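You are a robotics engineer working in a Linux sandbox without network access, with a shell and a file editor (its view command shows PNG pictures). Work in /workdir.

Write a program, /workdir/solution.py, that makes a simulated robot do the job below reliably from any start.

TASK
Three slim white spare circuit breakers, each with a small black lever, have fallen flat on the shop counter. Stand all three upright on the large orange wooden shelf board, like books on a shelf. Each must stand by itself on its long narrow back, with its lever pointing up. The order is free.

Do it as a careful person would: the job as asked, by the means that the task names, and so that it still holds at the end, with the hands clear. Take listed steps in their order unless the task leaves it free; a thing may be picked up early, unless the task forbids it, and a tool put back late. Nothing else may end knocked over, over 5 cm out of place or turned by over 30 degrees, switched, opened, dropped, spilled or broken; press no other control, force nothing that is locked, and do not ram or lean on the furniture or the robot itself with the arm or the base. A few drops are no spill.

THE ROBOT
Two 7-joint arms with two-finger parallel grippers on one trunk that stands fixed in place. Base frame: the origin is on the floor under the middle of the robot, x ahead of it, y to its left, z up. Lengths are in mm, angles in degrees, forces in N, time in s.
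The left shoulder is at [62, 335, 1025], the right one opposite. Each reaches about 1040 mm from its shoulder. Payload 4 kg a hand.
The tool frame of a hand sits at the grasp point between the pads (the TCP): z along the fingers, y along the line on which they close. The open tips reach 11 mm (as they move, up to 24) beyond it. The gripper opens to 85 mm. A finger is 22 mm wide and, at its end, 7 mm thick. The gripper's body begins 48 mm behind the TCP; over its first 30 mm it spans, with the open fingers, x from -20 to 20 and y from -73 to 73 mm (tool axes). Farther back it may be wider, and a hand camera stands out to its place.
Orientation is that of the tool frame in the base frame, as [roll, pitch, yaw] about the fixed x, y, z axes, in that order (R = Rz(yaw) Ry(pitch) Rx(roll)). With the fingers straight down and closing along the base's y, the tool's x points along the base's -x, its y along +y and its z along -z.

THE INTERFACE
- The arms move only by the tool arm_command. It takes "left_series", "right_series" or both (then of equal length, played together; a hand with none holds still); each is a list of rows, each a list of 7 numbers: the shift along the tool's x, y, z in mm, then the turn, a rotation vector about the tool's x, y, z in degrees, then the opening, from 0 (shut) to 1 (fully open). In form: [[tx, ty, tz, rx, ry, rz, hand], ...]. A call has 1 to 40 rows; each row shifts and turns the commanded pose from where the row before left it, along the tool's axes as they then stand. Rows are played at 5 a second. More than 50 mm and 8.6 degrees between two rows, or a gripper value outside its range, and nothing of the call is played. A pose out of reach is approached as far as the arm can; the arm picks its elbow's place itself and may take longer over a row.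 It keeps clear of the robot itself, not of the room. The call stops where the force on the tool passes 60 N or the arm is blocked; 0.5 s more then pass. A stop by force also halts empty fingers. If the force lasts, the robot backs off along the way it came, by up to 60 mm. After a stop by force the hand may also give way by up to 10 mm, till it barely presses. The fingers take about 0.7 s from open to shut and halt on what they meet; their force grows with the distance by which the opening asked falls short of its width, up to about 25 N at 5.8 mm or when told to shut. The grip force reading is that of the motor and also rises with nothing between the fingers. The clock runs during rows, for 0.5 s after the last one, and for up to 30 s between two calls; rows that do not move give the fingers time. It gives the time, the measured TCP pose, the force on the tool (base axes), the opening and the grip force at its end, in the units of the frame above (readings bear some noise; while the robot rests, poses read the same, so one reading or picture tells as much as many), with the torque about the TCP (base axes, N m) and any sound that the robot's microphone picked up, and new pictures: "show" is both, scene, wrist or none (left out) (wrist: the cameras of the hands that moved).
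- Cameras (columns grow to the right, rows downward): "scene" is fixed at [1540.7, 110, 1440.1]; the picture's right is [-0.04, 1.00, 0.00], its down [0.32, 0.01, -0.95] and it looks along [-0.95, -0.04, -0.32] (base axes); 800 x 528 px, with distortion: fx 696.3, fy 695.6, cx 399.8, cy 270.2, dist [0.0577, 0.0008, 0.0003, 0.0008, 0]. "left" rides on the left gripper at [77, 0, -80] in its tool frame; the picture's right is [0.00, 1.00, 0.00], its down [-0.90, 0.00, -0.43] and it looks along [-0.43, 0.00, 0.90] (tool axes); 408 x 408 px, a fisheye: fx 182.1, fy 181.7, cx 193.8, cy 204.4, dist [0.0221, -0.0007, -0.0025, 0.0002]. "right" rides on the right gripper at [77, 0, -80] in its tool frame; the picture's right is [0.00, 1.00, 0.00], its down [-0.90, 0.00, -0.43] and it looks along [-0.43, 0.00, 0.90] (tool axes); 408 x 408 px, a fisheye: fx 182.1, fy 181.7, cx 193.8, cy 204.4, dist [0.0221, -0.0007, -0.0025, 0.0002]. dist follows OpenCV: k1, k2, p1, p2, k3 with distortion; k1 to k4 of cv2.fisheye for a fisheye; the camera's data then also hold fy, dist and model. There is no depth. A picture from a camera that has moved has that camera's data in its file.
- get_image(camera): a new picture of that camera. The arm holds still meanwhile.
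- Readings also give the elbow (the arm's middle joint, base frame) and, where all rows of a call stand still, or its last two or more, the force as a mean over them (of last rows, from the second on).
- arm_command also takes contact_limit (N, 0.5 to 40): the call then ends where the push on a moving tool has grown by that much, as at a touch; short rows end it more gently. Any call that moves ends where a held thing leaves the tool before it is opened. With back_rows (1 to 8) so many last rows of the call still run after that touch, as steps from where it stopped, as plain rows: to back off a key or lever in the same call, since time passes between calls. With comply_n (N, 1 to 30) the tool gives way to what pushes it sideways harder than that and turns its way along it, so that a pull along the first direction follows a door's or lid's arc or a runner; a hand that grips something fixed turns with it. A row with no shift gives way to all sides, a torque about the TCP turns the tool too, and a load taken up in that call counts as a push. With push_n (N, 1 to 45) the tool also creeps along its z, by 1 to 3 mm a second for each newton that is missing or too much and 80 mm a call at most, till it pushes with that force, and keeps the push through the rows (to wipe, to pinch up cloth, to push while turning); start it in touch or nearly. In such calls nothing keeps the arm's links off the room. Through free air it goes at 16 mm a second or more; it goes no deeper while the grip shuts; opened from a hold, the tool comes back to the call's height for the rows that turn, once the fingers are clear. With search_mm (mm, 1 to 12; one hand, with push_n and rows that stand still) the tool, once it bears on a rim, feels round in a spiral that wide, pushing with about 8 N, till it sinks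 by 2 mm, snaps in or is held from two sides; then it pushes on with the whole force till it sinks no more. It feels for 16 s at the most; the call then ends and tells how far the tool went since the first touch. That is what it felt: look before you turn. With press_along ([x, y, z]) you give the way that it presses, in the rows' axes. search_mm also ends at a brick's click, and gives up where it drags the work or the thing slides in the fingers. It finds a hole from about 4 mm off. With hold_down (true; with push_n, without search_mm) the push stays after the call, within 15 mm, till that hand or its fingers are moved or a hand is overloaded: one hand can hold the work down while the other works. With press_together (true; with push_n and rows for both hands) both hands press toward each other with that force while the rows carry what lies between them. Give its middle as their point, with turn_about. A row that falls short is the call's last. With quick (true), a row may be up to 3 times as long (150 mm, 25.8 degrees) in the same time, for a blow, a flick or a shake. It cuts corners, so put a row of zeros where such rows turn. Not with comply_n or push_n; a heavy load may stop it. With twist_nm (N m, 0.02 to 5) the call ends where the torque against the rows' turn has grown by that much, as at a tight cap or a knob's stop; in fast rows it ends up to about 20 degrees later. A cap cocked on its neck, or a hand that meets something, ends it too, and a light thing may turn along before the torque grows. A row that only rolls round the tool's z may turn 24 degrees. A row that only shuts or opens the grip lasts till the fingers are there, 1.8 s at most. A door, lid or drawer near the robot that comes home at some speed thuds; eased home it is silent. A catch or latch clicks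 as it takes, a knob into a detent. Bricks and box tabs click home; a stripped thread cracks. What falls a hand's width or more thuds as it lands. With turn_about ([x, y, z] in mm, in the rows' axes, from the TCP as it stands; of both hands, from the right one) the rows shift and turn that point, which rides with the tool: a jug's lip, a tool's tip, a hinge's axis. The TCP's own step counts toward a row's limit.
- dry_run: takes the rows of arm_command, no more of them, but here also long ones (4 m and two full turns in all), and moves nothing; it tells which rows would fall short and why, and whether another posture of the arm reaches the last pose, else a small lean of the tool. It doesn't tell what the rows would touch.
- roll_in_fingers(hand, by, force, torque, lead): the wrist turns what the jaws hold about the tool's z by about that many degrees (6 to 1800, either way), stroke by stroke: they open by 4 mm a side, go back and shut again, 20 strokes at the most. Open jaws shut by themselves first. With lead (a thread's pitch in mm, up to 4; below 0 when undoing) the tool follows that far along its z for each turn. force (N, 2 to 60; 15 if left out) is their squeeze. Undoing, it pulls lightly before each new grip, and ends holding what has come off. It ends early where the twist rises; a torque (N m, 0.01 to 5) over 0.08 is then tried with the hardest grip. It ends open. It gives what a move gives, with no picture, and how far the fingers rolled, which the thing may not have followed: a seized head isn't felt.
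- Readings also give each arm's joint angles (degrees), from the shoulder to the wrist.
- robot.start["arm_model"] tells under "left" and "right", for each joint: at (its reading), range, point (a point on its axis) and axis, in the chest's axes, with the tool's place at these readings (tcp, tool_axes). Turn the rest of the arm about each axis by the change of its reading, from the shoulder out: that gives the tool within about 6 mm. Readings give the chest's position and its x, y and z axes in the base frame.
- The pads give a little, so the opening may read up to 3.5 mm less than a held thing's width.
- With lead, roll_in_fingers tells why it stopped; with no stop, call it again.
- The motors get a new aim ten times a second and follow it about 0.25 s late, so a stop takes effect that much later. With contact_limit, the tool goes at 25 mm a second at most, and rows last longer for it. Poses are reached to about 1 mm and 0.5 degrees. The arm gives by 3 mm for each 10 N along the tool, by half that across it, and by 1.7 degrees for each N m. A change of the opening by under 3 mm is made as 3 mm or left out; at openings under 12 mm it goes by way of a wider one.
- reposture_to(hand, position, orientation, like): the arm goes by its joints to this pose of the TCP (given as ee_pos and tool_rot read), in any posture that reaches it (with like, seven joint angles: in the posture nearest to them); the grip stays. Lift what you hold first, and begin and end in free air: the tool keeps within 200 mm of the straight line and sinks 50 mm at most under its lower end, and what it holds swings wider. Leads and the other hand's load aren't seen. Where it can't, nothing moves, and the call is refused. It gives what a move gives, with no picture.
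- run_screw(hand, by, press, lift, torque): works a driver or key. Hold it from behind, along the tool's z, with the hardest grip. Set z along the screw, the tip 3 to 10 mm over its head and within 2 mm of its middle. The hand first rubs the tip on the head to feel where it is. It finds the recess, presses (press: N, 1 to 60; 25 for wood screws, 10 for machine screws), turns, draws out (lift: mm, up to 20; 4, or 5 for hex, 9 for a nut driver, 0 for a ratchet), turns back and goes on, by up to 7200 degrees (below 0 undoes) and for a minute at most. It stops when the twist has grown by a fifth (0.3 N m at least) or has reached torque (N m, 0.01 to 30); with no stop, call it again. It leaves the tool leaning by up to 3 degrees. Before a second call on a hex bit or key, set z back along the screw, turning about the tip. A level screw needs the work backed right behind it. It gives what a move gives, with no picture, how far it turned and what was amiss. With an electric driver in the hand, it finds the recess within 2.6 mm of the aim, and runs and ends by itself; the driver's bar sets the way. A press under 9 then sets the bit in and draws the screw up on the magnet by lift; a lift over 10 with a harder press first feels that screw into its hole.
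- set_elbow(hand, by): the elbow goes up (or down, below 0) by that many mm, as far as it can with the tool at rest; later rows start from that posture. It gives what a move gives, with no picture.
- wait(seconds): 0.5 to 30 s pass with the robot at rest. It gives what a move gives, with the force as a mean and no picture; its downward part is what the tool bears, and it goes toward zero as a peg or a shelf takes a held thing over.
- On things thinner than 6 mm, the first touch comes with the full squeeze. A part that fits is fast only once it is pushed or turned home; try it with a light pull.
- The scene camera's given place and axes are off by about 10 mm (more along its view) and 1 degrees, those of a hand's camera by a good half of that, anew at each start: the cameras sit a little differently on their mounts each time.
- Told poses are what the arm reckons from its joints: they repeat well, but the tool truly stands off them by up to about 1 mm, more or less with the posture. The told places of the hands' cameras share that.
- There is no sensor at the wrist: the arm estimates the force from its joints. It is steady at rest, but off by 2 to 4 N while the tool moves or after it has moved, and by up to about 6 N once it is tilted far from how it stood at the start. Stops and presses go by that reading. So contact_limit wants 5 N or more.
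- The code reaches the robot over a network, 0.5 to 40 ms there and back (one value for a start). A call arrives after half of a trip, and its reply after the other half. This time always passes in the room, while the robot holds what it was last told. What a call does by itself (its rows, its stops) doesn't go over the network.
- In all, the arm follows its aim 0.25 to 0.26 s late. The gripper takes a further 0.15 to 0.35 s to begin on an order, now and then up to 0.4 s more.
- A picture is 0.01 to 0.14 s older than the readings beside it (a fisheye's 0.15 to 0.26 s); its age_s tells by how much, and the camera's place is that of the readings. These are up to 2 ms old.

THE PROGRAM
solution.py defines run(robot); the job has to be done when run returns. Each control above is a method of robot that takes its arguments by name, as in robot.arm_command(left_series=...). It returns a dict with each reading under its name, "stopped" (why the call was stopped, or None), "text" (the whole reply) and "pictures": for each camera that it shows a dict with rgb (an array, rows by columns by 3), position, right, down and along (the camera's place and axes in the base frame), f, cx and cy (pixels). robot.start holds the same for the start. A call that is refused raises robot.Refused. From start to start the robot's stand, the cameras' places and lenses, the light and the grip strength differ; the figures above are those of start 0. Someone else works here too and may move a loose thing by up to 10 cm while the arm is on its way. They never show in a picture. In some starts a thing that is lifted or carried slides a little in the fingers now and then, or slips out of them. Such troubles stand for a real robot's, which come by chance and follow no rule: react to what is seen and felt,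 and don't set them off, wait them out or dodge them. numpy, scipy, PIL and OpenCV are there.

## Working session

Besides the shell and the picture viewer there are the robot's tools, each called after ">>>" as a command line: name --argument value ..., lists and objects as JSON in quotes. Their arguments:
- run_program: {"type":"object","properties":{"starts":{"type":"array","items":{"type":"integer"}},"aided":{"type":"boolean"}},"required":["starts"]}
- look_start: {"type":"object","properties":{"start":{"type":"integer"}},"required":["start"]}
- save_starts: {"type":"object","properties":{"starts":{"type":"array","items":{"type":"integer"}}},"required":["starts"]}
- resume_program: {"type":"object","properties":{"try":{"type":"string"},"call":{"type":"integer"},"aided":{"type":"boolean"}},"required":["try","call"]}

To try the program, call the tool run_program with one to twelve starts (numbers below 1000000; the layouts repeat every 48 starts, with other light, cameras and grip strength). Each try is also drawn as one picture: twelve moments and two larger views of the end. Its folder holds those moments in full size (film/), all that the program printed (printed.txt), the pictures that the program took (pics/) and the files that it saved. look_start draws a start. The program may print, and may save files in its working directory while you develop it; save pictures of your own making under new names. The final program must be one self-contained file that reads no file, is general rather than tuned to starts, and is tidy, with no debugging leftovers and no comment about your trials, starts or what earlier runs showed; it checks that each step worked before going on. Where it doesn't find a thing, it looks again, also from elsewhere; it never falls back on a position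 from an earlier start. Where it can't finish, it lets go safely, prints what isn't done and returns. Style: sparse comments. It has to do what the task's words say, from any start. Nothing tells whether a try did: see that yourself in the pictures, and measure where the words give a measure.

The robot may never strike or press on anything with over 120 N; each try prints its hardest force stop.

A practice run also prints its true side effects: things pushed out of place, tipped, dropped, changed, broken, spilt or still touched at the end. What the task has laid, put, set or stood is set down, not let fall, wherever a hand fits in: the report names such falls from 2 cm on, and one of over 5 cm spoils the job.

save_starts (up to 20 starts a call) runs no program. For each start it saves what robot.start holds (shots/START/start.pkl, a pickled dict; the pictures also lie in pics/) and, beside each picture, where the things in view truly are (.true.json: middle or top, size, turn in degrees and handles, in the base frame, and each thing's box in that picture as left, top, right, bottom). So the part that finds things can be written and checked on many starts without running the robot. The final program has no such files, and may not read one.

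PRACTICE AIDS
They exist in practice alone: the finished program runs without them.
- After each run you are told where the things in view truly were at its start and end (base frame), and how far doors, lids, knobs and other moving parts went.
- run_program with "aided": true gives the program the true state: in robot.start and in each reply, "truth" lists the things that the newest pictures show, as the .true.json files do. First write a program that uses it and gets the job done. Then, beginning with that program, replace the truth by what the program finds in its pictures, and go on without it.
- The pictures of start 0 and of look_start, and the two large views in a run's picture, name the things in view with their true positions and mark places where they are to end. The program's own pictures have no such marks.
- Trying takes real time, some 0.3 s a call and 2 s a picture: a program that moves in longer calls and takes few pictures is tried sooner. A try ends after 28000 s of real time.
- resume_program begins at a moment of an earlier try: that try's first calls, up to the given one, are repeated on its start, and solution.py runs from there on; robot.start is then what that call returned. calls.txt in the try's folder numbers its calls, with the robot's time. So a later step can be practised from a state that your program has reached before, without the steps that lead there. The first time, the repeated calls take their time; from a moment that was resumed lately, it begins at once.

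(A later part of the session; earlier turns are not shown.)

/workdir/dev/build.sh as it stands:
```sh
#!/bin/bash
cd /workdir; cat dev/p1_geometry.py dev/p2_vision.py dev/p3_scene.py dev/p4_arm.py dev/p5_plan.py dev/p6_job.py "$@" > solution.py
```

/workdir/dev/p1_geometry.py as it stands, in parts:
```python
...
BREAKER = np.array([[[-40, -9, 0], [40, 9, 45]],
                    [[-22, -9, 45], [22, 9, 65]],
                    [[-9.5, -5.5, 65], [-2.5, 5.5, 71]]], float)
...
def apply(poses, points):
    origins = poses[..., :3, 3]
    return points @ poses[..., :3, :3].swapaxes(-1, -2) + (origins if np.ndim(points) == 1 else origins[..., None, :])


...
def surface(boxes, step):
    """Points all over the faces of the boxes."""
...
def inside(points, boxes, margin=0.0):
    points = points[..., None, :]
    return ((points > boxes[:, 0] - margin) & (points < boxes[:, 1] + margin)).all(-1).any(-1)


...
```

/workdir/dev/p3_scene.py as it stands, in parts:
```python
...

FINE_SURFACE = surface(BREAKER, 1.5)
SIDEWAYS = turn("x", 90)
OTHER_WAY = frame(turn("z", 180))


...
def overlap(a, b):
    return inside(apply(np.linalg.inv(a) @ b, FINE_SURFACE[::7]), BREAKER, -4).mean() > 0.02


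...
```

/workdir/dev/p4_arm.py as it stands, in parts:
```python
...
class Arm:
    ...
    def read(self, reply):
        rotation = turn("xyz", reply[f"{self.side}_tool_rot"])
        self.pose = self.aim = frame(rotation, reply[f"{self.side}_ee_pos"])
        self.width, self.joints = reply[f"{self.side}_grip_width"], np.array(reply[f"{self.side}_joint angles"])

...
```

```bash
cd /workdir && cat dev/p5_plan.py dev/p6_job.py
```

```text
# Where the pads can bear on a breaker: the closing axis, the two faces along it, and how awkward that is.
SITES = [(0, -22, 22, 0), (2, 0, 65, 0), (1, -9, 9, 0.5), (2, 0, 45, 1), (0, -40, 40, 3)]
TICKS = np.arange(-64.0, 65)
LOAD_POINTS = surface(BREAKER, 9)
STANDOFF = 55
CARRY_HEIGHT = 18
PITCH = 36
LAST_PLACE = 53

Grip = collections.namedtuple("Grip", "name tool width cost")
Move = collections.namedtuple("Move", "cost arm pose grip goal planner")


def opening_for(width):
    return min(width + 20, OPEN)


def backed(tools, by=STANDOFF):
    return shifted(tools, -by * tools[..., :3, 2])


@functools.cache
def grip_table():
    """For each site and direction of the fingers, the cost of every place of their tips, across and in depth."""
    def first(mask, half):
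        wide = ndimage.maximum_filter1d(mask, 2 * half + 1, axis=0)
        return np.where(wide, TICKS, np.inf).min(1, keepdims=True)

    table = []
    for (axis, low, high, awkward), degrees in itertools.product(SITES, range(0, 360, 15)):
        y = np.eye(3)[axis]
        z = Rotation.from_rotvec(y * degrees, degrees=True).apply(np.eye(3)[axis - 1])
        x, centre = np.cross(y, z), MIDDLE * (1 - y)
        sheet = centre + TICKS[:, None, None] * x + TICKS[:, None] * z
        bears = inside(sheet + (low + 0.5) * y, BREAKER) & inside(sheet + (high - 0.5) * y, BREAKER)
        juts = inside(sheet + (low - 1) * y, BREAKER) | inside(sheet + (high + 1) * y, BREAKER)
        solid = inside(sheet + (low + high) / 2 * y, BREAKER) | juts | bears
        area = np.cumsum(ndimage.uniform_filter1d(bears * 21.0, 21, axis=0), 1)
        area[:, 30:] = area[:, 30:] - area[:, :-30]
        deepest = np.minimum.reduce([first(juts, 14) - 3, first(juts, 23) + 33, first(solid, 23) + 52])
        cost = 150 / (area + 1) + np.hypot(TICKS[:, None], TICKS - 8) / 100 + awkward
        cost[(area < 100) | (TICKS > deepest)] = np.inf
        table.append((frame(np.column_stack([x, y, z]), centre + (low + high) / 2 * y), high - low, cost))
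    return table


def grips_on(pose):
    """The best grip from each direction that keeps the finger tips off what the breaker lies on."""
    for number, (base, width, cost) in enumerate(grip_table()):
        rise_x, rise_y, rise_z, height = (pose @ base)[2]
        if rise_z > -0.15 or abs(rise_y) > 0.75:
            continue
        lowest = height - 11 * abs(rise_x) - (opening_for(width) / 2 + 7) * abs(rise_y)
        cost = np.where(lowest + TICKS[:, None] * rise_x + TICKS * rise_z > bottom(pose) + 2.2, cost, np.inf)
        across, deep = np.unravel_index(cost.argmin(), cost.shape)
        if np.isfinite(cost[across, deep]):
            tool = base @ frame(origin=[TICKS[across], 0, TICKS[deep] - finger_tip(width)])
            for side, way in enumerate((tool, tool @ OTHER_WAY)):
                yield Grip((number, side), way, width, cost[across, deep])


def stands_on_board(ground, pose):
    base = apply(pose, CORNERS[CORNERS[:, 2] == 0])
    return pose[2, 2] > 0.995 and ground.inset(base).min() > 5 and abs(pose[2, 3] - ground.board[2, 3]) < 12


def place_in_row(ground, pose):
    """How far the breaker is from the board's near end, and how far beside its middle line."""
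    return apply(np.linalg.inv(ground.board), middle(pose))[:2] + [ground.half[0], 0]


def row_of(ground, breakers):
    """The breakers that stand in line, from the far one on, each with room in front for those still to come."""
    row = []
    for pose in sorted(breakers, key=lambda pose: -place_in_row(ground, pose)[0]):
        depth, aside = place_in_row(ground, pose)
        square = abs(pose[:3, 1] @ ground.board[:3, 0]) > np.cos(np.radians(20))
        roomy = depth > LAST_PLACE - 24 + PITCH * (COUNT - 1 - len(row))
        if stands_on_board(ground, pose) and square and roomy and abs(aside) < 50:
            row.append(pose)
    return row


def without(poses, *unwanted):
    return [pose for pose in poses if not any(pose is other for other in unwanted)]


def distance_from(mask):
    return ndimage.distance_transform_edt(~mask) * CELL if mask.any() else np.full(mask.shape, 999.0)


def lifts_over(heights, tools, points):
    """How far each pose has to rise for the points to come level with the heights."""
    points = apply(tools, points)
    return (heights[cells(points)] - points[..., 2]).max(-1)


def ramped(path, lifts):
    """The path raised by at least the lifts, with slopes before and after each rise."""
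    gone = np.r_[0, np.cumsum(np.linalg.norm(np.diff(apply(path, np.array([0, 0, -60.0]))[:, :2], axis=0), axis=1))]
    heights = (path[:, 2, 3] + lifts - 0.8 * np.maximum(np.abs(gone - gone[:, None]) - 15, 0)).max(1)
    return shifted(path, (heights - path[:, 2, 3])[:, None] * UP)


def free_route(arm, heights, goal):
    """A way for the open, empty hand that stays well above everything."""
    path = np.array([arm.pose, *arm.between(arm.pose, goal, 25, 6)])
    lifts = lifts_over(ndimage.maximum_filter(heights, 7), path, hand_points(OPEN)) + 20
    return [*ramped(path, np.maximum(lifts, 0)), goal]


class Planner:
    """Finds grips, goals and ways for one breaker among the other things."""

    def __init__(self, ground, arms, pose, others, row):
        self.ground, self.arms, self.pose = ground, arms, pose
        self.heights = ground.relief(others)
        self.firm = ground.relief([other for other in others if abs(other[2, 1]) < 0.7], clutter=False)
        bare = ground.relief([], clutter=False)
        self.room = distance_from((self.heights > bare + 1) | ground.off)
        self.to_standing = distance_from(self.firm > bare + 1)
        self.to_edge = np.abs(ground.inset(plane(0)))
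        self.places, self.place_costs = self.places_on_board(row)

    def places_on_board(self, row):
        ground = self.ground
        wanted = np.array([LAST_PLACE + PITCH * (COUNT - 1 - len(row)), 0.0])
        if row:
            depth, aside = min((place_in_row(ground, pose) for pose in row), key=lambda place: place[0])
            wanted = np.array([np.clip(depth - PITCH, 28, wanted[0] + 10), aside])
        steps = np.array(list(itertools.product(np.arange(-108, 150, 6), np.arange(-120, 121, 15))))
        origins = (wanted + steps - [ground.half[0], 0]) @ np.eye(2, 3)
        places = np.vstack([ground.board @ frames(turn("z", way), origins) for way in (90, -90)])
        base = apply(places, LOAD_POINTS[LOAD_POINTS[:, 2] == 0])
        fits = (ground.inset(base).min(1) > 15) & (self.room[cells(base)].min(1) > 6)
        return places[fits], np.tile(np.linalg.norm(steps / [12, 18], axis=1), 2)[fits]

    def hold_costs(self, arm, grip, poses, costs, most=60):
        """Adds what it costs to hold the breaker at each pose; only the most promising are worked out."""
        tools = poses @ grip.tool
        costs = costs + (arm.strain(tools) + arm.strain(backed(tools))) / 2
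        costs[~(tools[:, 2, 2] < -0.15)] = np.inf
        chosen = np.argsort(costs)[:most]
        chosen = chosen[np.isfinite(costs[chosen])]
        points = np.vstack([hand_points(opening_for(grip.width)), corners(finger_boxes(grip.width))])
        crowding = np.maximum(lifts_over(self.heights, tools[chosen], points), 0) / 4
        result = np.full(len(poses), np.inf)
        result[chosen] = np.where(lifts_over(self.firm, tools[chosen], points) > 1, np.inf, costs[chosen] + crowding)
        return result

    def stopovers(self):
        """Free spots to put the breaker down for a better grip, and the cost of going on from there."""
        ground, spots = self.ground, plane(0)[::8, ::8].reshape(-1, 3)
        room = np.minimum.reduce([self.room, self.to_edge - 8, self.to_standing - 30])[cells(spots)]
        spots, room = spots[(room > 52) & ground.seen[cells(spots)]], room[(room > 52) & ground.seen[cells(spots)]]
        spots[:, 2] = ground.level(spots)
        away = np.linalg.norm(spots - middle(self.pose), axis=1) + np.linalg.norm(spots - ground.board[:3, 3], axis=1)
        spot_costs = away / 400 + np.maximum(90 - room, 0) / 25 + 2 * (abs(spots[:, 2] - bottom(self.pose)) > 15)
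        poses, costs = [], []
        for rotation, awkward in ((SIDEWAYS, 0), (turn("x", -90), 0), (np.eye(3), 1)):
            these = resting(all_round(rotation, 15), spots[:, None], spots[:, None, 2]).reshape(-1, 4, 4)
            these_costs, best = np.repeat(spot_costs, 24) + awkward, np.full(len(these), np.inf)
            for arm, grip in itertools.product(self.arms, grips_on(frame(rotation))):
                onward = self.hold_costs(arm, grip, self.places, self.place_costs + grip.cost).min(initial=np.inf)
                if onward < 12:
                    best = np.minimum(best, self.hold_costs(arm, grip, these, these_costs + onward, 500))
            poses.append(these[np.isfinite(best)])
            costs.append(best[np.isfinite(best)])
        return np.vstack(poses), np.concatenate(costs)

    def best_goal(self, arm, grip, direct):
        poses, costs = (self.places, self.place_costs) if direct else self.stopovers
        if not len(poses):
            return np.inf, None
        if not direct:
            twist = np.abs(arm.split(poses @ grip.tool) - arm.split(self.pose @ grip.tool))[:, 2]
            costs = costs + twist / 200 + 1
        costs = self.hold_costs(arm, grip, poses, costs)
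        return costs.min(), poses[costs.argmin()]

    def moves(self, direct):
        for arm, grip in itertools.product(self.arms, grips_on(self.pose)):
            taking = self.hold_costs(arm, grip, self.pose[None], np.array([grip.cost]))[0]
            if np.isfinite(taking):
                cost, goal = self.best_goal(arm, grip, direct)
                if np.isfinite(cost):
                    yield Move(taking + cost, arm, self.pose, grip, goal, self)

    def carry(self, arm, grip, start, goal):
        """A low way to just above the goal, or before it in the row, over bare ground as far as can be."""
        end = goal @ grip.tool
        if stands_on_board(self.ground, goal):
            end = shifted(end, -self.ground.board[:3, 0] * np.clip(place_in_row(self.ground, goal)[0] - 30, 0, 30))
        centre = apply(np.linalg.inv(grip.tool), MIDDLE)
        a, b = apply(start, centre), apply(end, centre)
        length, swing = np.linalg.norm(b - a), np.linalg.norm(arm.split(end) - arm.split(start))
        t = np.linspace(0, 1, int(max(length / 14, swing / 3.2)) + 3)
        turned = arm.blend(start, end, np.minimum(t / 0.7, 1))
        sideways = unit(np.cross(UP, b - a)) * min(1, length / 250)
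        load, heights = apply(np.linalg.inv(grip.tool), LOAD_POINTS), ndimage.maximum_filter(self.heights, 5)
        best = (np.inf, None)
        for bow, wave in itertools.product(range(-160, 161, 32), range(-70, 71, 35)):
            track = a + np.outer(t, b - a) + np.outer(bow * np.sin(np.pi * t) + wave * np.sin(2 * np.pi * t), sideways)
            path = shifted(turned, track - apply(turned, centre))
            path = ramped(path, np.maximum(lifts_over(heights, path, load) + CARRY_HEIGHT,
                                           lifts_over(heights, path, hand_points(grip.width)) + 8))
            at = cells(track)
            drop = apply(path, load)[..., 2].min(1) - self.ground.level(track)
            risk = 8 * np.maximum(1 - self.room[at] / 70, 0) ** 2 + 1.5 * (self.to_edge[at] < 30) + drop / 15
            strain = arm.strain(path)
            travel = np.linalg.norm(np.diff(track, axis=0), axis=1).sum() + 50
            cost = travel * np.mean(1 + risk + 0.3 * np.minimum(strain, 200))
            best = min(best, (cost, path), key=lambda found: found[0])
        return best[1]


# Where the hands look from: side, x, y, heading and tilt.
LOOKOUTS = [("left", 560, 430, -35, 30), ("right", 580, -50, 30, 28), ("right", 560, -230, 0, 18)]
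MORE_LOOKOUTS = [("left", 560, 200, -20, 25), ("left", 470, 400, 0, 12), ("right", 680, -150, 15, 45),
                 ("right", 560, -400, -15, 25)]
MOST_MOVES = 45


class Job:
    def __init__(self, robot):
        self.robot = robot
        self.arms = {side: Arm(robot, side) for side in ("right", "left")}
        self.height = self.arms["right"].pose[2, 3] + 35
        self.ground, self.breakers, self.failures = None, [], []
        self.tidy = True

    def travel(self, arm, goal):
        arm.opening = OPEN
        if not arm.is_at(goal):
            arm.move(free_route(arm, self.ground.relief(self.breakers), goal) if self.ground else goal)
        return arm.is_at(goal)

    def look_round(self, thorough):
        views = []
        for side, x, y, heading, tilt in MORE_LOOKOUTS * thorough + LOOKOUTS:
            arm = self.arms[side]
            self.travel(arm, frame(pointing(heading, tilt), [x, y, self.height]))
            views.append((arm, arm.look()))
        return views

    def get_bearings(self):
        """Calibrates the cameras and finds the counter, the board and the breakers."""
        for thorough in (False, True):
            looks = self.look_round(thorough)
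            for side, arm in self.arms.items():
                pictures = [view.picture for owner, view in looks if owner is arm]
                arm.mount = calibrate(pictures + [self.robot.start["pictures"][side]], arm.mount)
            views = [View(view.picture, view.tool, arm.mount, OPEN) for arm, view in looks]
            counter = counter_level(views, self.height - 35)
            board = find_board(views, board_level(views, counter), self.arms["right"].shoulder)
            if board:
                self.ground = Ground(counter, beyond_edge(views, counter), *board)
                self.breakers = find_breakers(views, self.ground, [])
                lying = [bottom(pose) for pose in self.breakers if self.ground.inset(middle(pose)) < 0]
                self.ground.counter = np.median(lying) if lying else counter
                self.ground.update(views, self.breakers)
                return len(self.breakers) == COUNT or self.survey() or True
        return False

    def survey(self):
        ground = self.ground
        for thorough in (False, True):
            views = [view for _, view in self.look_round(thorough)]
            board = find_board(views, ground.board[2, 3], self.arms["right"].shoulder)
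            if board and np.abs(board[1] - ground.half).max() < 8:
                ground.board = board[0]
            self.breakers = find_breakers(views, ground, self.breakers)
            if len(self.breakers) == COUNT:
                break
        ground.update(views, self.breakers)

    def standing(self):
        return [pose for pose in self.breakers if stands_on_board(self.ground, pose)]

    def settled(self, pose):
        """The pose moved onto the level that it evidently rests on."""
        gap = bottom(pose) - self.ground.level(middle(pose))
        return shifted(pose, -UP * gap) if gap < 6 else pose

    def penalty(self, move):
        return sum(4 for arm, name, at in self.failures
                   if arm is move.arm and name == move.grip.name and np.linalg.norm(at - middle(move.pose)) < 25)

    def feasible(self, move):
        arm, pick = move.arm, move.pose @ move.grip.tool
        way_there = free_route(arm, self.ground.relief(self.breakers), backed(pick))
        way_on = move.planner.carry(arm, move.grip, pick, move.goal)
        return arm.can_follow([*way_there[1::2], backed(pick), pick, *way_on[::3], move.goal @ move.grip.tool])

    def choose(self, done):
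        """The next move: straight to the row if a grip allows it, else to a spot from where one does."""
        planners = [Planner(self.ground, list(self.arms.values()), self.settled(pose), without(self.breakers, pose),
                            done) for pose in without(self.breakers, *done)]
        moves = []
        for direct in (True, False):
            for planner in planners:
                urgency = 4 * (self.ground.inset(middle(planner.pose)) > -30)
                moves += [move._replace(cost=move.cost + self.penalty(move) + 4 - urgency)
                          for move in planner.moves(direct)]
            moves.sort(key=lambda move: move.cost)
            for move in moves[:25]:
                if direct and move.cost > 9:
                    break
                if self.feasible(move):
                    return move
        return None

    def aim(self, move):
        """Hovers before the breaker and looks at it closely; None if it isn't as the move expects."""
        arm = move.arm
        if not self.travel(arm, backed(move.pose @ move.grip.tool)):
            return None
        view, others = arm.look(), [pose for pose in self.breakers if not overlap(pose, move.pose)]
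        tilt = 4 * (lean(move.pose) > 1)
        pose = fit_breaker([view], move.pose, [8, 8, 5, tilt, tilt, 6], others, spans=(7, 5, 3, 2, 1.5))
        if agreement([view], pose, others) < 0.45 or turn_between(pose, move.pose) > 12:
            return None
        if not tilt and self.ground.inset(middle(pose)) < 0 and abs(bottom(pose) - self.ground.counter) < 6:
            self.ground.counter += 0.5 * (bottom(pose) - self.ground.counter)
        if lever_shade([view], pose @ OTHER_WAY) < 0.7 * lever_shade([view], pose) and move.grip.width == 65:
            return None
        return pose

    def take(self, arm, grip, pose):
        pick = pose @ grip.tool
        arm.opening = opening_for(grip.width)
        arm.move(backed(pick, STANDOFF - 5))
        arm.move(pick, mm=6, contact_limit=10)
        if arm.is_at(pick):
            arm.set_fingers(0)
            if self.holds(arm, grip):
                return True
        self.release(arm, grip)
        return False

    @staticmethod
    def holds(arm, grip):
        return abs(arm.width - grip.width) < 4

    def touch_down(self, arm, held):
        """Lowers the hand until what it holds bears on something."""
        for _ in range(4):
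            before, pose = arm.pose[2, 3], arm.pose @ held
            depth = max(bottom(pose) - self.ground.level(middle(pose)), 0) + 14
            stopped = arm.move(shifted(arm.pose, -UP * depth), mm=2, contact_limit=6)
            lowered = before - arm.pose[2, 3]
            if arm.width < 4 or lowered < 2 or (stopped and lowered > depth - 14 - 6):
                break

    def release(self, arm, grip):
        arm.set_fingers(opening_for(grip.width))
        arm.move(backed(arm.pose), mm=12)

    def held_now(self, arm, grip):
        held = find_in_hand(arm.look(), np.linalg.inv(grip.tool))
        return grip if held is None else grip._replace(tool=np.linalg.inv(held))

    def reachable_goal(self, move, grip, goal):
        """The goal for a breaker that has shifted in the fingers: the same, a little aslant, or another."""
        for slant in (0, -3, 3):
            tried = goal @ frame(turn("x", slant))
            if np.isfinite(move.arm.strain(tried @ grip.tool)):
                return tried
        return min((move.planner.best_goal(move.arm, grip, direct) for direct in (True, False)),
                   key=lambda found: found[0])[1]

    def deliver(self, move):
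        """Carries the breaker to its goal and sets it down; False if it was lost on the way."""
        arm, grip, goal = move.arm, move.grip, move.goal
        underway = True
        for _ in range(6):
            if underway:
                path = move.planner.carry(arm, grip, arm.pose, goal)
                if arm.move(path[0], mm=8) or arm.move(path, mm=20, degrees=5) or not self.holds(arm, grip):
                    return False
                if goal[2, 2] < 0.9:
                    break
            grip = self.held_now(arm, grip)
            if not underway and (arm.pose @ np.linalg.inv(grip.tool))[2, 2] > np.cos(np.radians(5)):
                return self.holds(arm, grip)
            wanted, goal = goal, self.reachable_goal(move, grip, goal)
            underway = goal is not None and np.linalg.norm(middle(goal) - middle(wanted)) > 5
            if goal is None:
                return False
            if not underway:
                above = shifted(goal @ grip.tool, 10 * UP)
                level = shifted(arm.pose, UP * max(above[2, 3] - arm.pose[2, 3], 0))
                if arm.move([level, above], mm=8, degrees=3) or not self.holds(arm, grip):
                    return False
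                self.touch_down(arm, np.linalg.inv(grip.tool))
                if not self.holds(arm, grip):
                    return False
        else:
            return False
        self.touch_down(arm, np.linalg.inv(grip.tool))
        return self.holds(arm, grip)

    def perform(self, move):
        arm, grip = move.arm, move.grip
        pose = self.aim(move)
        if pose is None or not self.take(arm, grip, pose):
            self.failures.append((arm, grip.name, middle(move.pose)))
            return
        if not self.deliver(move):
            arm.set_fingers(0)
            if arm.width > 4:
                self.touch_down(arm, np.linalg.inv(grip.tool))
        left_at = arm.pose @ np.linalg.inv(grip.tool)
        self.breakers = [other for other in self.breakers if not overlap(other, move.pose)] + [left_at]
        self.release(arm, grip)

    def work(self):
        if not self.get_bearings():
            return
        for count in range(MOST_MOVES):
            done = row_of(self.ground, self.breakers) if self.tidy else self.standing()
            if len(done) == COUNT:
                return
            move = self.choose(done)
            if move:
                self.perform(move)
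            elif not self.tidy:
                return
            self.tidy = self.tidy and move is not None and count < MOST_MOVES // 2
            self.survey()


def run(robot):
    job = Job(robot)
    job.work()
    print(f"{len(job.standing())} of {COUNT} breakers stand on the board.")
```

```bash
cd /workdir && cat dev/lib.py dev/sim.py dev/t10.py; cat dev/prototype.py; ls runs | tail -20
```

```text
import pickle,glob,sys,time
exec(open('/workdir/dev/p1_geometry.py').read()); exec(open('/workdir/dev/p2_vision.py').read())
np.set_printoptions(precision=2,suppress=True,linewidth=170)
CAMERA_IN_TOOL = ([[0, -0.9025, -0.4305], [1, 0, 0], [0, -0.4305, 0.9025]], [77, 0, -80])
TOLD=frame(Rotation.from_matrix(CAMERA_IN_TOOL[0]).as_matrix(),CAMERA_IN_TOOL[1])
def mvec(m): return np.r_[m[:3,3]-TOLD[:3,3],Rotation.from_matrix(TOLD[:3,:3].T@m[:3,:3]).as_rotvec(degrees=True)]
def truepose(t):
    if t['tilt']>88 and t['tilt']<92 and t['foot_top_z'][0] in (1060,1092):
        H=turn('z',t['yaw'])[:,0]; return frame(np.c_[np.cross(UP,H),UP,H],np.array(t['centre'])-36*H)
    if t['tilt']<2:
        T=-turn('z',t['yaw'])[:,0]; return frame(np.c_[np.cross(T,UP),T,UP],np.array(t['centre'])-36*UP)
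def draw(view,poses,centre=None,half=55,size=385,others=()):
    c=(view.project(middle(poses[0])) if centre is None else np.array(centre)).astype(int)-half; k=size/2/half
    im=cv2.warpAffine(view.picture['rgb'].astype('u1'),np.array([[k,0,(.5-c[0])*k-.5],[0,k,(.5-c[1])*k-.5]]),(size,size),flags=cv2.INTER_CUBIC)
    im=cv2.convertScaleAbs(im,alpha=1.3,beta=-10)
    for p,col in zip(poses,[(255,0,0),(0,255,0),(0,80,255),(255,255,0),(255,0,255)]*4):
        _,u,n,w,o=view.outlines(p,others)
        for a in u[w>0]: cv2.circle(im,tuple(((a-c+.5)*k).astype(int)),1,col,-1)
    return im
def sheet(ims,n=4,name='a'):
    ims=list(ims)+[ims[0]*0]*(-len(ims)%n)
    cv2.imwrite(f'/workdir/view/{name}.png',np.vstack([np.hstack(ims[i:i+n]) for i in range(0,len(ims),n)])[...,::-1])
exec(open('/workdir/dev/lib.py').read()); exec(open('/workdir/solution.py').read())
import types
def offline(s):
    D=pickle.load(open('/workdir/dev/data8.pkl','rb')); L=D[s]['log']
    r=types.SimpleNamespace(start=pickle.load(open(f'/workdir/shots/{s}/start.pkl','rb')),dry_run=lambda **k:{})
    J=Job(r); V=[View(e['pic'],e['tool'],D[s][e['side']],e['width']) for e in L[2:]]
    J.arms['left'].pose=J.arms['left'].aim=L[2]['tool']; J.arms['right'].pose=J.arms['right'].aim=L[4]['tool']
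    J.ground=Ground(1060,beyond_edge(V,1060),*find_board(V,1092,J.arms['right'].shoulder))
    J.breakers=list({tuple(t['centre']):truepose(t) for e in L for t in e['truth'] if 'breaker' in t['name']}.values())
    J.ground.update(V,J.breakers); return J,V
def desc(P):
    k=np.abs(P[2,:3]).argmax(); return f"{['end','flat','up'][k]}{'+' if P[2,k]>0 else '-'} {middle(P).round().astype(int)} {heading_of(P[:3,2 if k!=2 else 1]):.0f}"
def mdesc(m):
    a=m.pose@m.grip.tool; b=m.goal@m.grip.tool
    return f"{m.cost:.1f} {m.arm.side} w{m.grip.width} q{m.grip.cost:.1f} tilt {angle(a[:3,2],-UP):.0f}>{angle(b[:3,2],-UP):.0f} cam {a[2,0]:.1f}>{b[2,0]:.1f} | {desc(m.pose)} > {desc(m.goal)}"
def mapim(J,paths=()):
    H=J.ground.relief(J.breakers)-1060; im=cv2.applyColorMap((np.sqrt(H.clip(0,140)/140)*255).astype('u1'),cv2.COLORMAP_JET)[...,::-1].copy(); im[J.ground.off]//=3
    for p in paths:
        i,j=cells(p); im[i,j]=255
    return im[::-1,::-1][40:240,80:440]
exec(open('dev/sim.py').read())
ims=[]
for s in range(4):
    J,V=offline(s); print('start',s)
    for k in range(7):
        done=row_of(J.ground,J.breakers)
        if len(done)==3: break
        t0=time.time(); m=J.choose(done); t1=time.time()
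        if m is None: print('no move'); break
        path=m.planner.carry(m.arm,m.grip,m.pose@m.grip.tool,m.goal); P=path@np.linalg.inv(m.grip.tool)
        print('  ',mdesc(m),'n',len(path),'maxh %.0f'%max(bottom(p)-1060 for p in P),'strain %.1f'%m.arm.strain(path).max(),'%.1fs'%(t1-t0))
        if k<5: ims.append(mapim(J,[middle(P)]))
        J.breakers=[b for b in J.breakers if not overlap(b,m.pose)]+[m.goal]
    ims+= [ims[0]*0]*(-len(ims)%5)
sheet(ims,5)
import numpy as np, pickle
from scipy.spatial.transform import Rotation as Rot
UP=np.array([0,0,1.])
def frame(R,p):
    M=np.eye(4);M[:3,:3]=R;M[:3,3]=p;return M
def rz(a): return Rot.from_euler('z',a,degrees=True).as_matrix()
DOWN=np.diag([1.,-1,-1])
def tool(az,tilt): return rz(az)@Rot.from_euler('y',-tilt,degrees=True).as_matrix()@DOWN
def shifted(M,d): return frame(M[:3,:3],M[:3,3]+d)
def split(R):
    z=R[:,2]; a=np.cross(-UP,z); s=np.linalg.norm(a); w=a/max(s,1e-9)*np.arctan2(s,-z[2])
    x=Rot.from_rotvec(-w).apply(R[:,0]); return np.r_[w[:2],(np.arctan2(x[1],x[0])+2.7)%(2*np.pi)-2.7]
def join(v): return Rot.from_rotvec([v[0],v[1],0]).as_matrix()@rz(np.degrees(v[2]))@DOWN
def blend(A,B,t): 
    return frame(join(split(A[:3,:3])*(1-t)+split(B[:3,:3])*t),A[:3,3]*(1-t)+B[:3,3]*t)
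def tip(w): return 11+np.sqrt(57.15**2-(37.6-(85-w)/2)**2)-43.0-0.6*(85-w)/40
def run(robot):
    st={'r':robot.start,'truth':robot.start['truth']}
    log=[]
    def pose():
        r=st['r']; return frame(Rot.from_euler('xyz',r['right_tool_rot'],degrees=True).as_matrix(),r['right_ee_pos'])
    def go(goals,w,mm=30,deg=7,name='',**kw):
        if not isinstance(goals,list): goals=[goals]
        P=[pose()]
        for G in goals:
            A=P[-1]; n=int(max(1,np.ceil(np.linalg.norm(G[:3,3]-A[:3,3])/mm),np.ceil(np.degrees(np.linalg.norm(split(G[:3,:3])-split(A[:3,:3])))/deg)))
            P+=[blend(A,G,(i+1)/n) for i in range(n)]
        rows=[]
        for A,B in zip(P,P[1:]):
            D=np.linalg.inv(A)@B; rows.append([*D[:3,3],*Rot.from_matrix(D[:3,:3]).as_rotvec(degrees=True),w/85])
        for i in range(0,len(rows),40):
            r=st['r']=robot.arm_command(right_series=rows[i:i+40],**kw)
            if r['stopped']: break
        E=pose(); extra=[l for l in r['text'].split('\n') if not l.startswith(('left_','right_','chest','clock','right joints','stopped'))]
        print(f"{r['clock']:.1f} {name}",np.round(E[:3,3],1),'err',np.round(E[:3,3]-P[-1][:3,3],1),np.round(np.degrees(Rot.from_matrix(E[:3,:3]@P[-1][:3,:3].T).magnitude()),1),'q',np.round(r['right_joint angles']).astype(int),'w',r['right_grip_width'],r['right_grip_force'],'F',r['right_force'],(r['stopped'] or '').replace('the force on the tool changed by as much as was asked; the commanded pose now lies on the row','touch')[:130],*extra)
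        return r
    def look(name,cam='right'):
        r=robot.get_image(camera=cam); log.append(dict(name=name,pic=r['pictures'][cam],truth=r['truth'],tool=pose(),width=st['r']['right_grip_width']))
        pickle.dump(log,open('log.pkl','wb'))
        B=[t for t in r['truth'] if 'breaker' in t['name']]
        p=pose()[:3,3]; B.sort(key=lambda t:np.linalg.norm(np.array(t['centre'])-p))
        if B: print('    ',name,B[0]['centre'],B[0]['yaw'],B[0]['tilt'],B[0]['foot_top_z'])
        return B
    def flat(t):
        H=rz(t['yaw'])[:,0]; return frame(np.c_[np.cross(UP,H),UP,H],np.array(t['centre'])-36*H)
    def grasp(z,x,p): return frame(np.c_[x,np.cross(z,x),z],p)
    a=np.radians(45); z=np.array([np.sin(a),-np.cos(a),0]); x=np.array([np.cos(a),np.sin(a),0])
    GH=grasp(z,x,np.array([14,-6.5,32.5])-tip(65)*z+11*x)
    a=np.radians(30); z=np.array([0,-np.cos(a),-np.sin(a)]); x=np.array([0,-np.sin(a),np.cos(a)])
    GN=grasp(z,x,np.array([0,-6.5,47.5+22*np.cos(a)])-tip(44)*z-11*x)
    board=[t for t in st['truth'] if 'board' in t['name']][0]
    robot.arm_command(left_series=[[0,35,0,0,0,0,1]]*6)
    S1=frame(tool(0,25),[580,-220,1280]); S2=frame(tool(30,35),[620,-50,1280])
    go([frame(tool(90,15),[450,-250,1260]),S1],85,name='survey'); look('survey1')
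    go(S2,85,name='survey'); look('survey2')
    stage=None
    for k in range(3):
      for attempt in range(3):
        go(S1,85,name='survey'); B=look('survey1')
        B=[t for t in B if t['tilt']>80 and t['centre'][2]<1072]
        if not B: break
        t=min(B,key=lambda t:np.hypot(t['centre'][0]-62,t['centre'][1]+335))
        if stage is None: stage=dict(centre=[t['centre'][0]+30,t['centre'][1]+30,1069],yaw=-115)
        for _ in range(3):
            G=flat(t)@GH; go(shifted(G,[-15,0,50]),85,name='hoverH'); t2=look('hoverH')[0]
            same=t2['centre']==t['centre']; t=t2
            if same: break
        go(G,85,mm=12,name='down',contact_limit=10); go(G,0,name='close')
        go(shifted(G,[0,0,20]),0,mm=8,name='lift'); look('liftH')
        G=flat(stage)@GH; r=go(shifted(G,[0,0,20]),0,mm=20,deg=5,name='carry')
        if r['right_grip_width']<30 or r['stopped']:
            look('lost'); go(shifted(pose(),[0,0,50]),85); continue
        look('carryH')
        go(shifted(G,[0,0,-3]),0,mm=3,name='set',contact_limit=6); go(pose(),85,name='open'); go(shifted(G,[0,0,60]),85,name='up'); t=look('afterH')[0]
        if t['tilt']<80: continue
        for _ in range(3):
            G=flat(t)@GN; go(shifted(G,[0,0,45]),85,name='hoverN'); t2=look('hoverN')[0]
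            same=t2['centre']==t['centre']; t=t2
            if same: break
        go(pose(),62,name='narrow'); go(G,62,mm=12,name='down',contact_limit=10); go(G,0,name='close'); look('gripN')
        go(shifted(G,[0,0,30]),0,mm=8,name='lift'); look('liftN')
        d=-rz(board['yaw'])[:,0]; c=np.array(board['centre'])+d*(-195+125-40*k)+[0,0,8]
        P=frame(np.c_[np.cross(-d,UP),-d,UP],c)@GN
        A=pose(); Bp=shifted(P,[0,0,12]-30*d); M=blend(A,Bp,.55); M[:3,3]=[stage['centre'][0]+140,stage['centre'][1]+200,1175]
        r=go([M,Bp,shifted(P,[0,0,12])],0,mm=20,deg=5,name='carry')
        if r['right_grip_width']<30 or r['stopped']:
            look('lost'); go(shifted(pose(),[0,0,60]),85); continue
        look('carryN')
        go(shifted(P,[0,0,-5]),0,mm=2,name='set',contact_limit=6); look('setN'); go(pose(),70,name='open')
        go(shifted(pose(),-50*P[:3,2]+[0,0,20]),85,name='back'); look('afterN')
        break
    go(S2,85,name='survey'); look('end'); look('end','scene')
007_start0
007_start2
007_start21
007_start3
007_start4
007_start5
007_start6
007_start8
008_start0
008_start1
008_start10
008_start11
008_start2
008_start3
008_start4
008_start5
008_start6
008_start7
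008_start8
008_start9
```

View /workdir/start0/pics/000_scene.png

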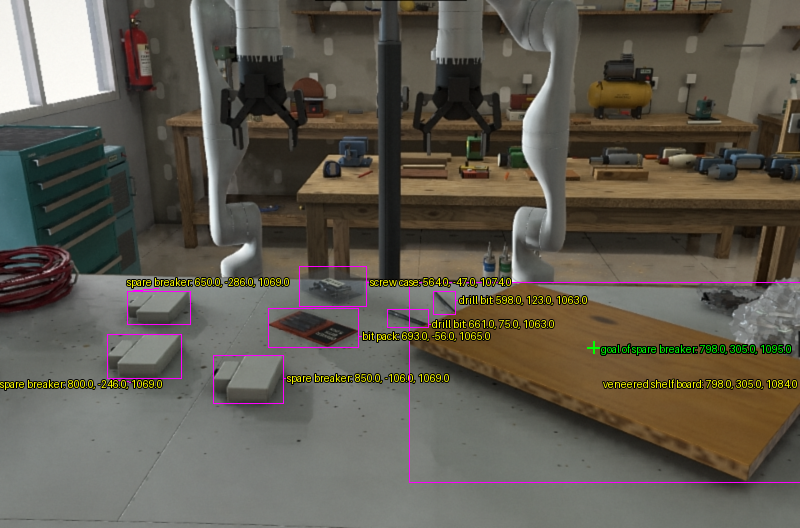

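```bash
cd /workdir && python - <<'E'
import re
p='dev/p3_scene.py'; s=open(p).read()
s=s.replace('''    return inside(apply(np.linalg.inv(a) @ b, FINE_SURFACE[::7]), BREAKER, -4).mean() > 0.02
''','''    return inside(apply(np.linalg.inv(a) @ b, VOLUME), BREAKER, -3).mean() > 0.04
''')
s=s.replace('''FINE_SURFACE = surface(BREAKER, 1.5)
''','''FINE_SURFACE = surface(BREAKER, 1.5)
VOLUME = np.array([point for point in itertools.product(range(-36, 37, 6), (-5, 0, 5), range(4, 62, 6))
                   if inside(np.array(point), BREAKER)], float)
''')
open(p,'w').write(s)
E
dev/build.sh; time python dev/t10.py
```

```text
start 0
   8.7 right w65 q0.7 tilt 15>15 cam 0.3>0.3 | flat+ [ 650 -280 1069] -90 > flat+ [ 642 -216 1069] -105 n 7 maxh 18 strain 0.0 23.5s
   5.4 right w44 q1.3 tilt 30>60 cam -0.5>0.9 | flat+ [ 642 -216 1069] -105 > up+ [ 752  252 1122] -130 n 52 maxh 50 strain 0.7 0.7s
   9.0 right w65 q0.8 tilt 30>30 cam 0.5>0.5 | flat+ [ 800 -240 1069] -90 > flat+ [ 666 -216 1069] -105 n 12 maxh 18 strain 0.2 14.1s
   5.3 right w44 q1.3 tilt 30>60 cam -0.5>0.9 | flat+ [ 666 -216 1069] -105 > up+ [ 729  225 1122] -130 n 52 maxh 53 strain 0.5 0.5s
   9.2 right w65 q0.9 tilt 45>45 cam 0.7>0.7 | flat+ [ 850 -100 1069] -90 > flat+ [ 666 -216 1069] -105 n 18 maxh 26 strain 0.2 6.7s
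   5.3 right w44 q1.3 tilt 30>60 cam -0.5>0.9 | flat+ [ 666 -216 1069] -105 > up+ [ 706  197 1122] -130 n 52 maxh 50 strain 0.7 0.3s
start 1
   5.8 right w44 q1.3 tilt 30>60 cam -0.5>0.9 | flat+ [ 600 -230 1069] -90 > up+ [ 704  302 1122] -130 n 48 maxh 50 strain 0.2 0.6s
   8.9 right w65 q0.8 tilt 30>30 cam 0.5>0.5 | flat+ [ 750 -190 1069] -90 > flat+ [ 666 -168 1069] -105 n 9 maxh 18 strain 0.0 10.6s
   5.4 right w44 q1.3 tilt 30>60 cam -0.5>0.9 | flat+ [ 666 -168 1069] -105 > up+ [ 680  275 1122] -130 n 52 maxh 54 strain 0.1 0.4s
   9.1 right w65 q0.9 tilt 45>45 cam 0.7>0.7 | flat+ [ 800  -50 1069] -90 > flat+ [ 690 -144 1069] -105 n 13 maxh 18 strain 0.0 5.9s
   5.4 right w44 q1.3 tilt 30>60 cam -0.5>0.9 | flat+ [ 690 -144 1069] -105 > up+ [ 657  247 1122] -130 n 52 maxh 50 strain 0.4 0.3s
start 2
   6.8 right w44 q1.1 tilt 15>75 cam -0.3>1.0 | flat+ [ 600 -330 1069] -90 > up+ [ 703  201 1122] -130 n 51 maxh 50 strain 1.2 0.6s
   8.7 right w65 q0.9 tilt 45>45 cam 0.7>0.7 | flat+ [ 800 -150 1069] -90 > flat+ [ 762 -168 1069] -120 n 14 maxh 19 strain 0.0 14.1s
   5.5 right w44 q1.3 tilt 45>45 cam -0.7>0.7 | flat+ [ 762 -168 1069] -120 > up+ [ 680  174 1122] -130 n 56 maxh 53 strain 0.2 0.5s
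   8.7 right w65 q0.8 tilt 30>30 cam 0.5>0.5 | flat+ [ 750 -290 1069] -90 > flat+ [ 714 -240 1069] -105 n 8 maxh 18 strain 0.0 7.3s
   5.4 right w44 q1.3 tilt 45>45 cam -0.7>0.7 | flat+ [ 714 -240 1069] -105 > up+ [ 658  146 1122] -130 n 51 maxh 50 strain 0.5 0.3s
start 3
   6.6 right w44 q1.1 tilt 15>75 cam -0.3>1.0 | flat+ [ 600 -280 1069] -90 > up+ [ 703  253 1122] -130 n 51 maxh 50 strain 1.2 0.6s
   8.7 right w65 q0.8 tilt 30>30 cam 0.5>0.5 | flat+ [ 750 -240 1069] -90 > flat+ [ 666 -216 1069] -105 n 9 maxh 18 strain 0.0 13.7s
   5.3 right w44 q1.3 tilt 30>60 cam -0.5>0.9 | flat+ [ 666 -216 1069] -105 > up+ [ 680  225 1122] -130 n 52 maxh 51 strain 0.0 0.5s
   8.7 right w65 q0.9 tilt 45>45 cam 0.7>0.7 | flat+ [ 800 -100 1069] -90 > flat+ [ 738 -144 1069] -105 n 8 maxh 18 strain 0.0 7.1s
   5.4 right w44 q1.3 tilt 45>45 cam -0.7>0.7 | flat+ [ 738 -144 1069] -105 > up+ [ 657  197 1122] -130 n 51 maxh 51 strain 0.4 0.3s
real	2m0.231s
user	1m52.132s
sys	0m5.464s
```

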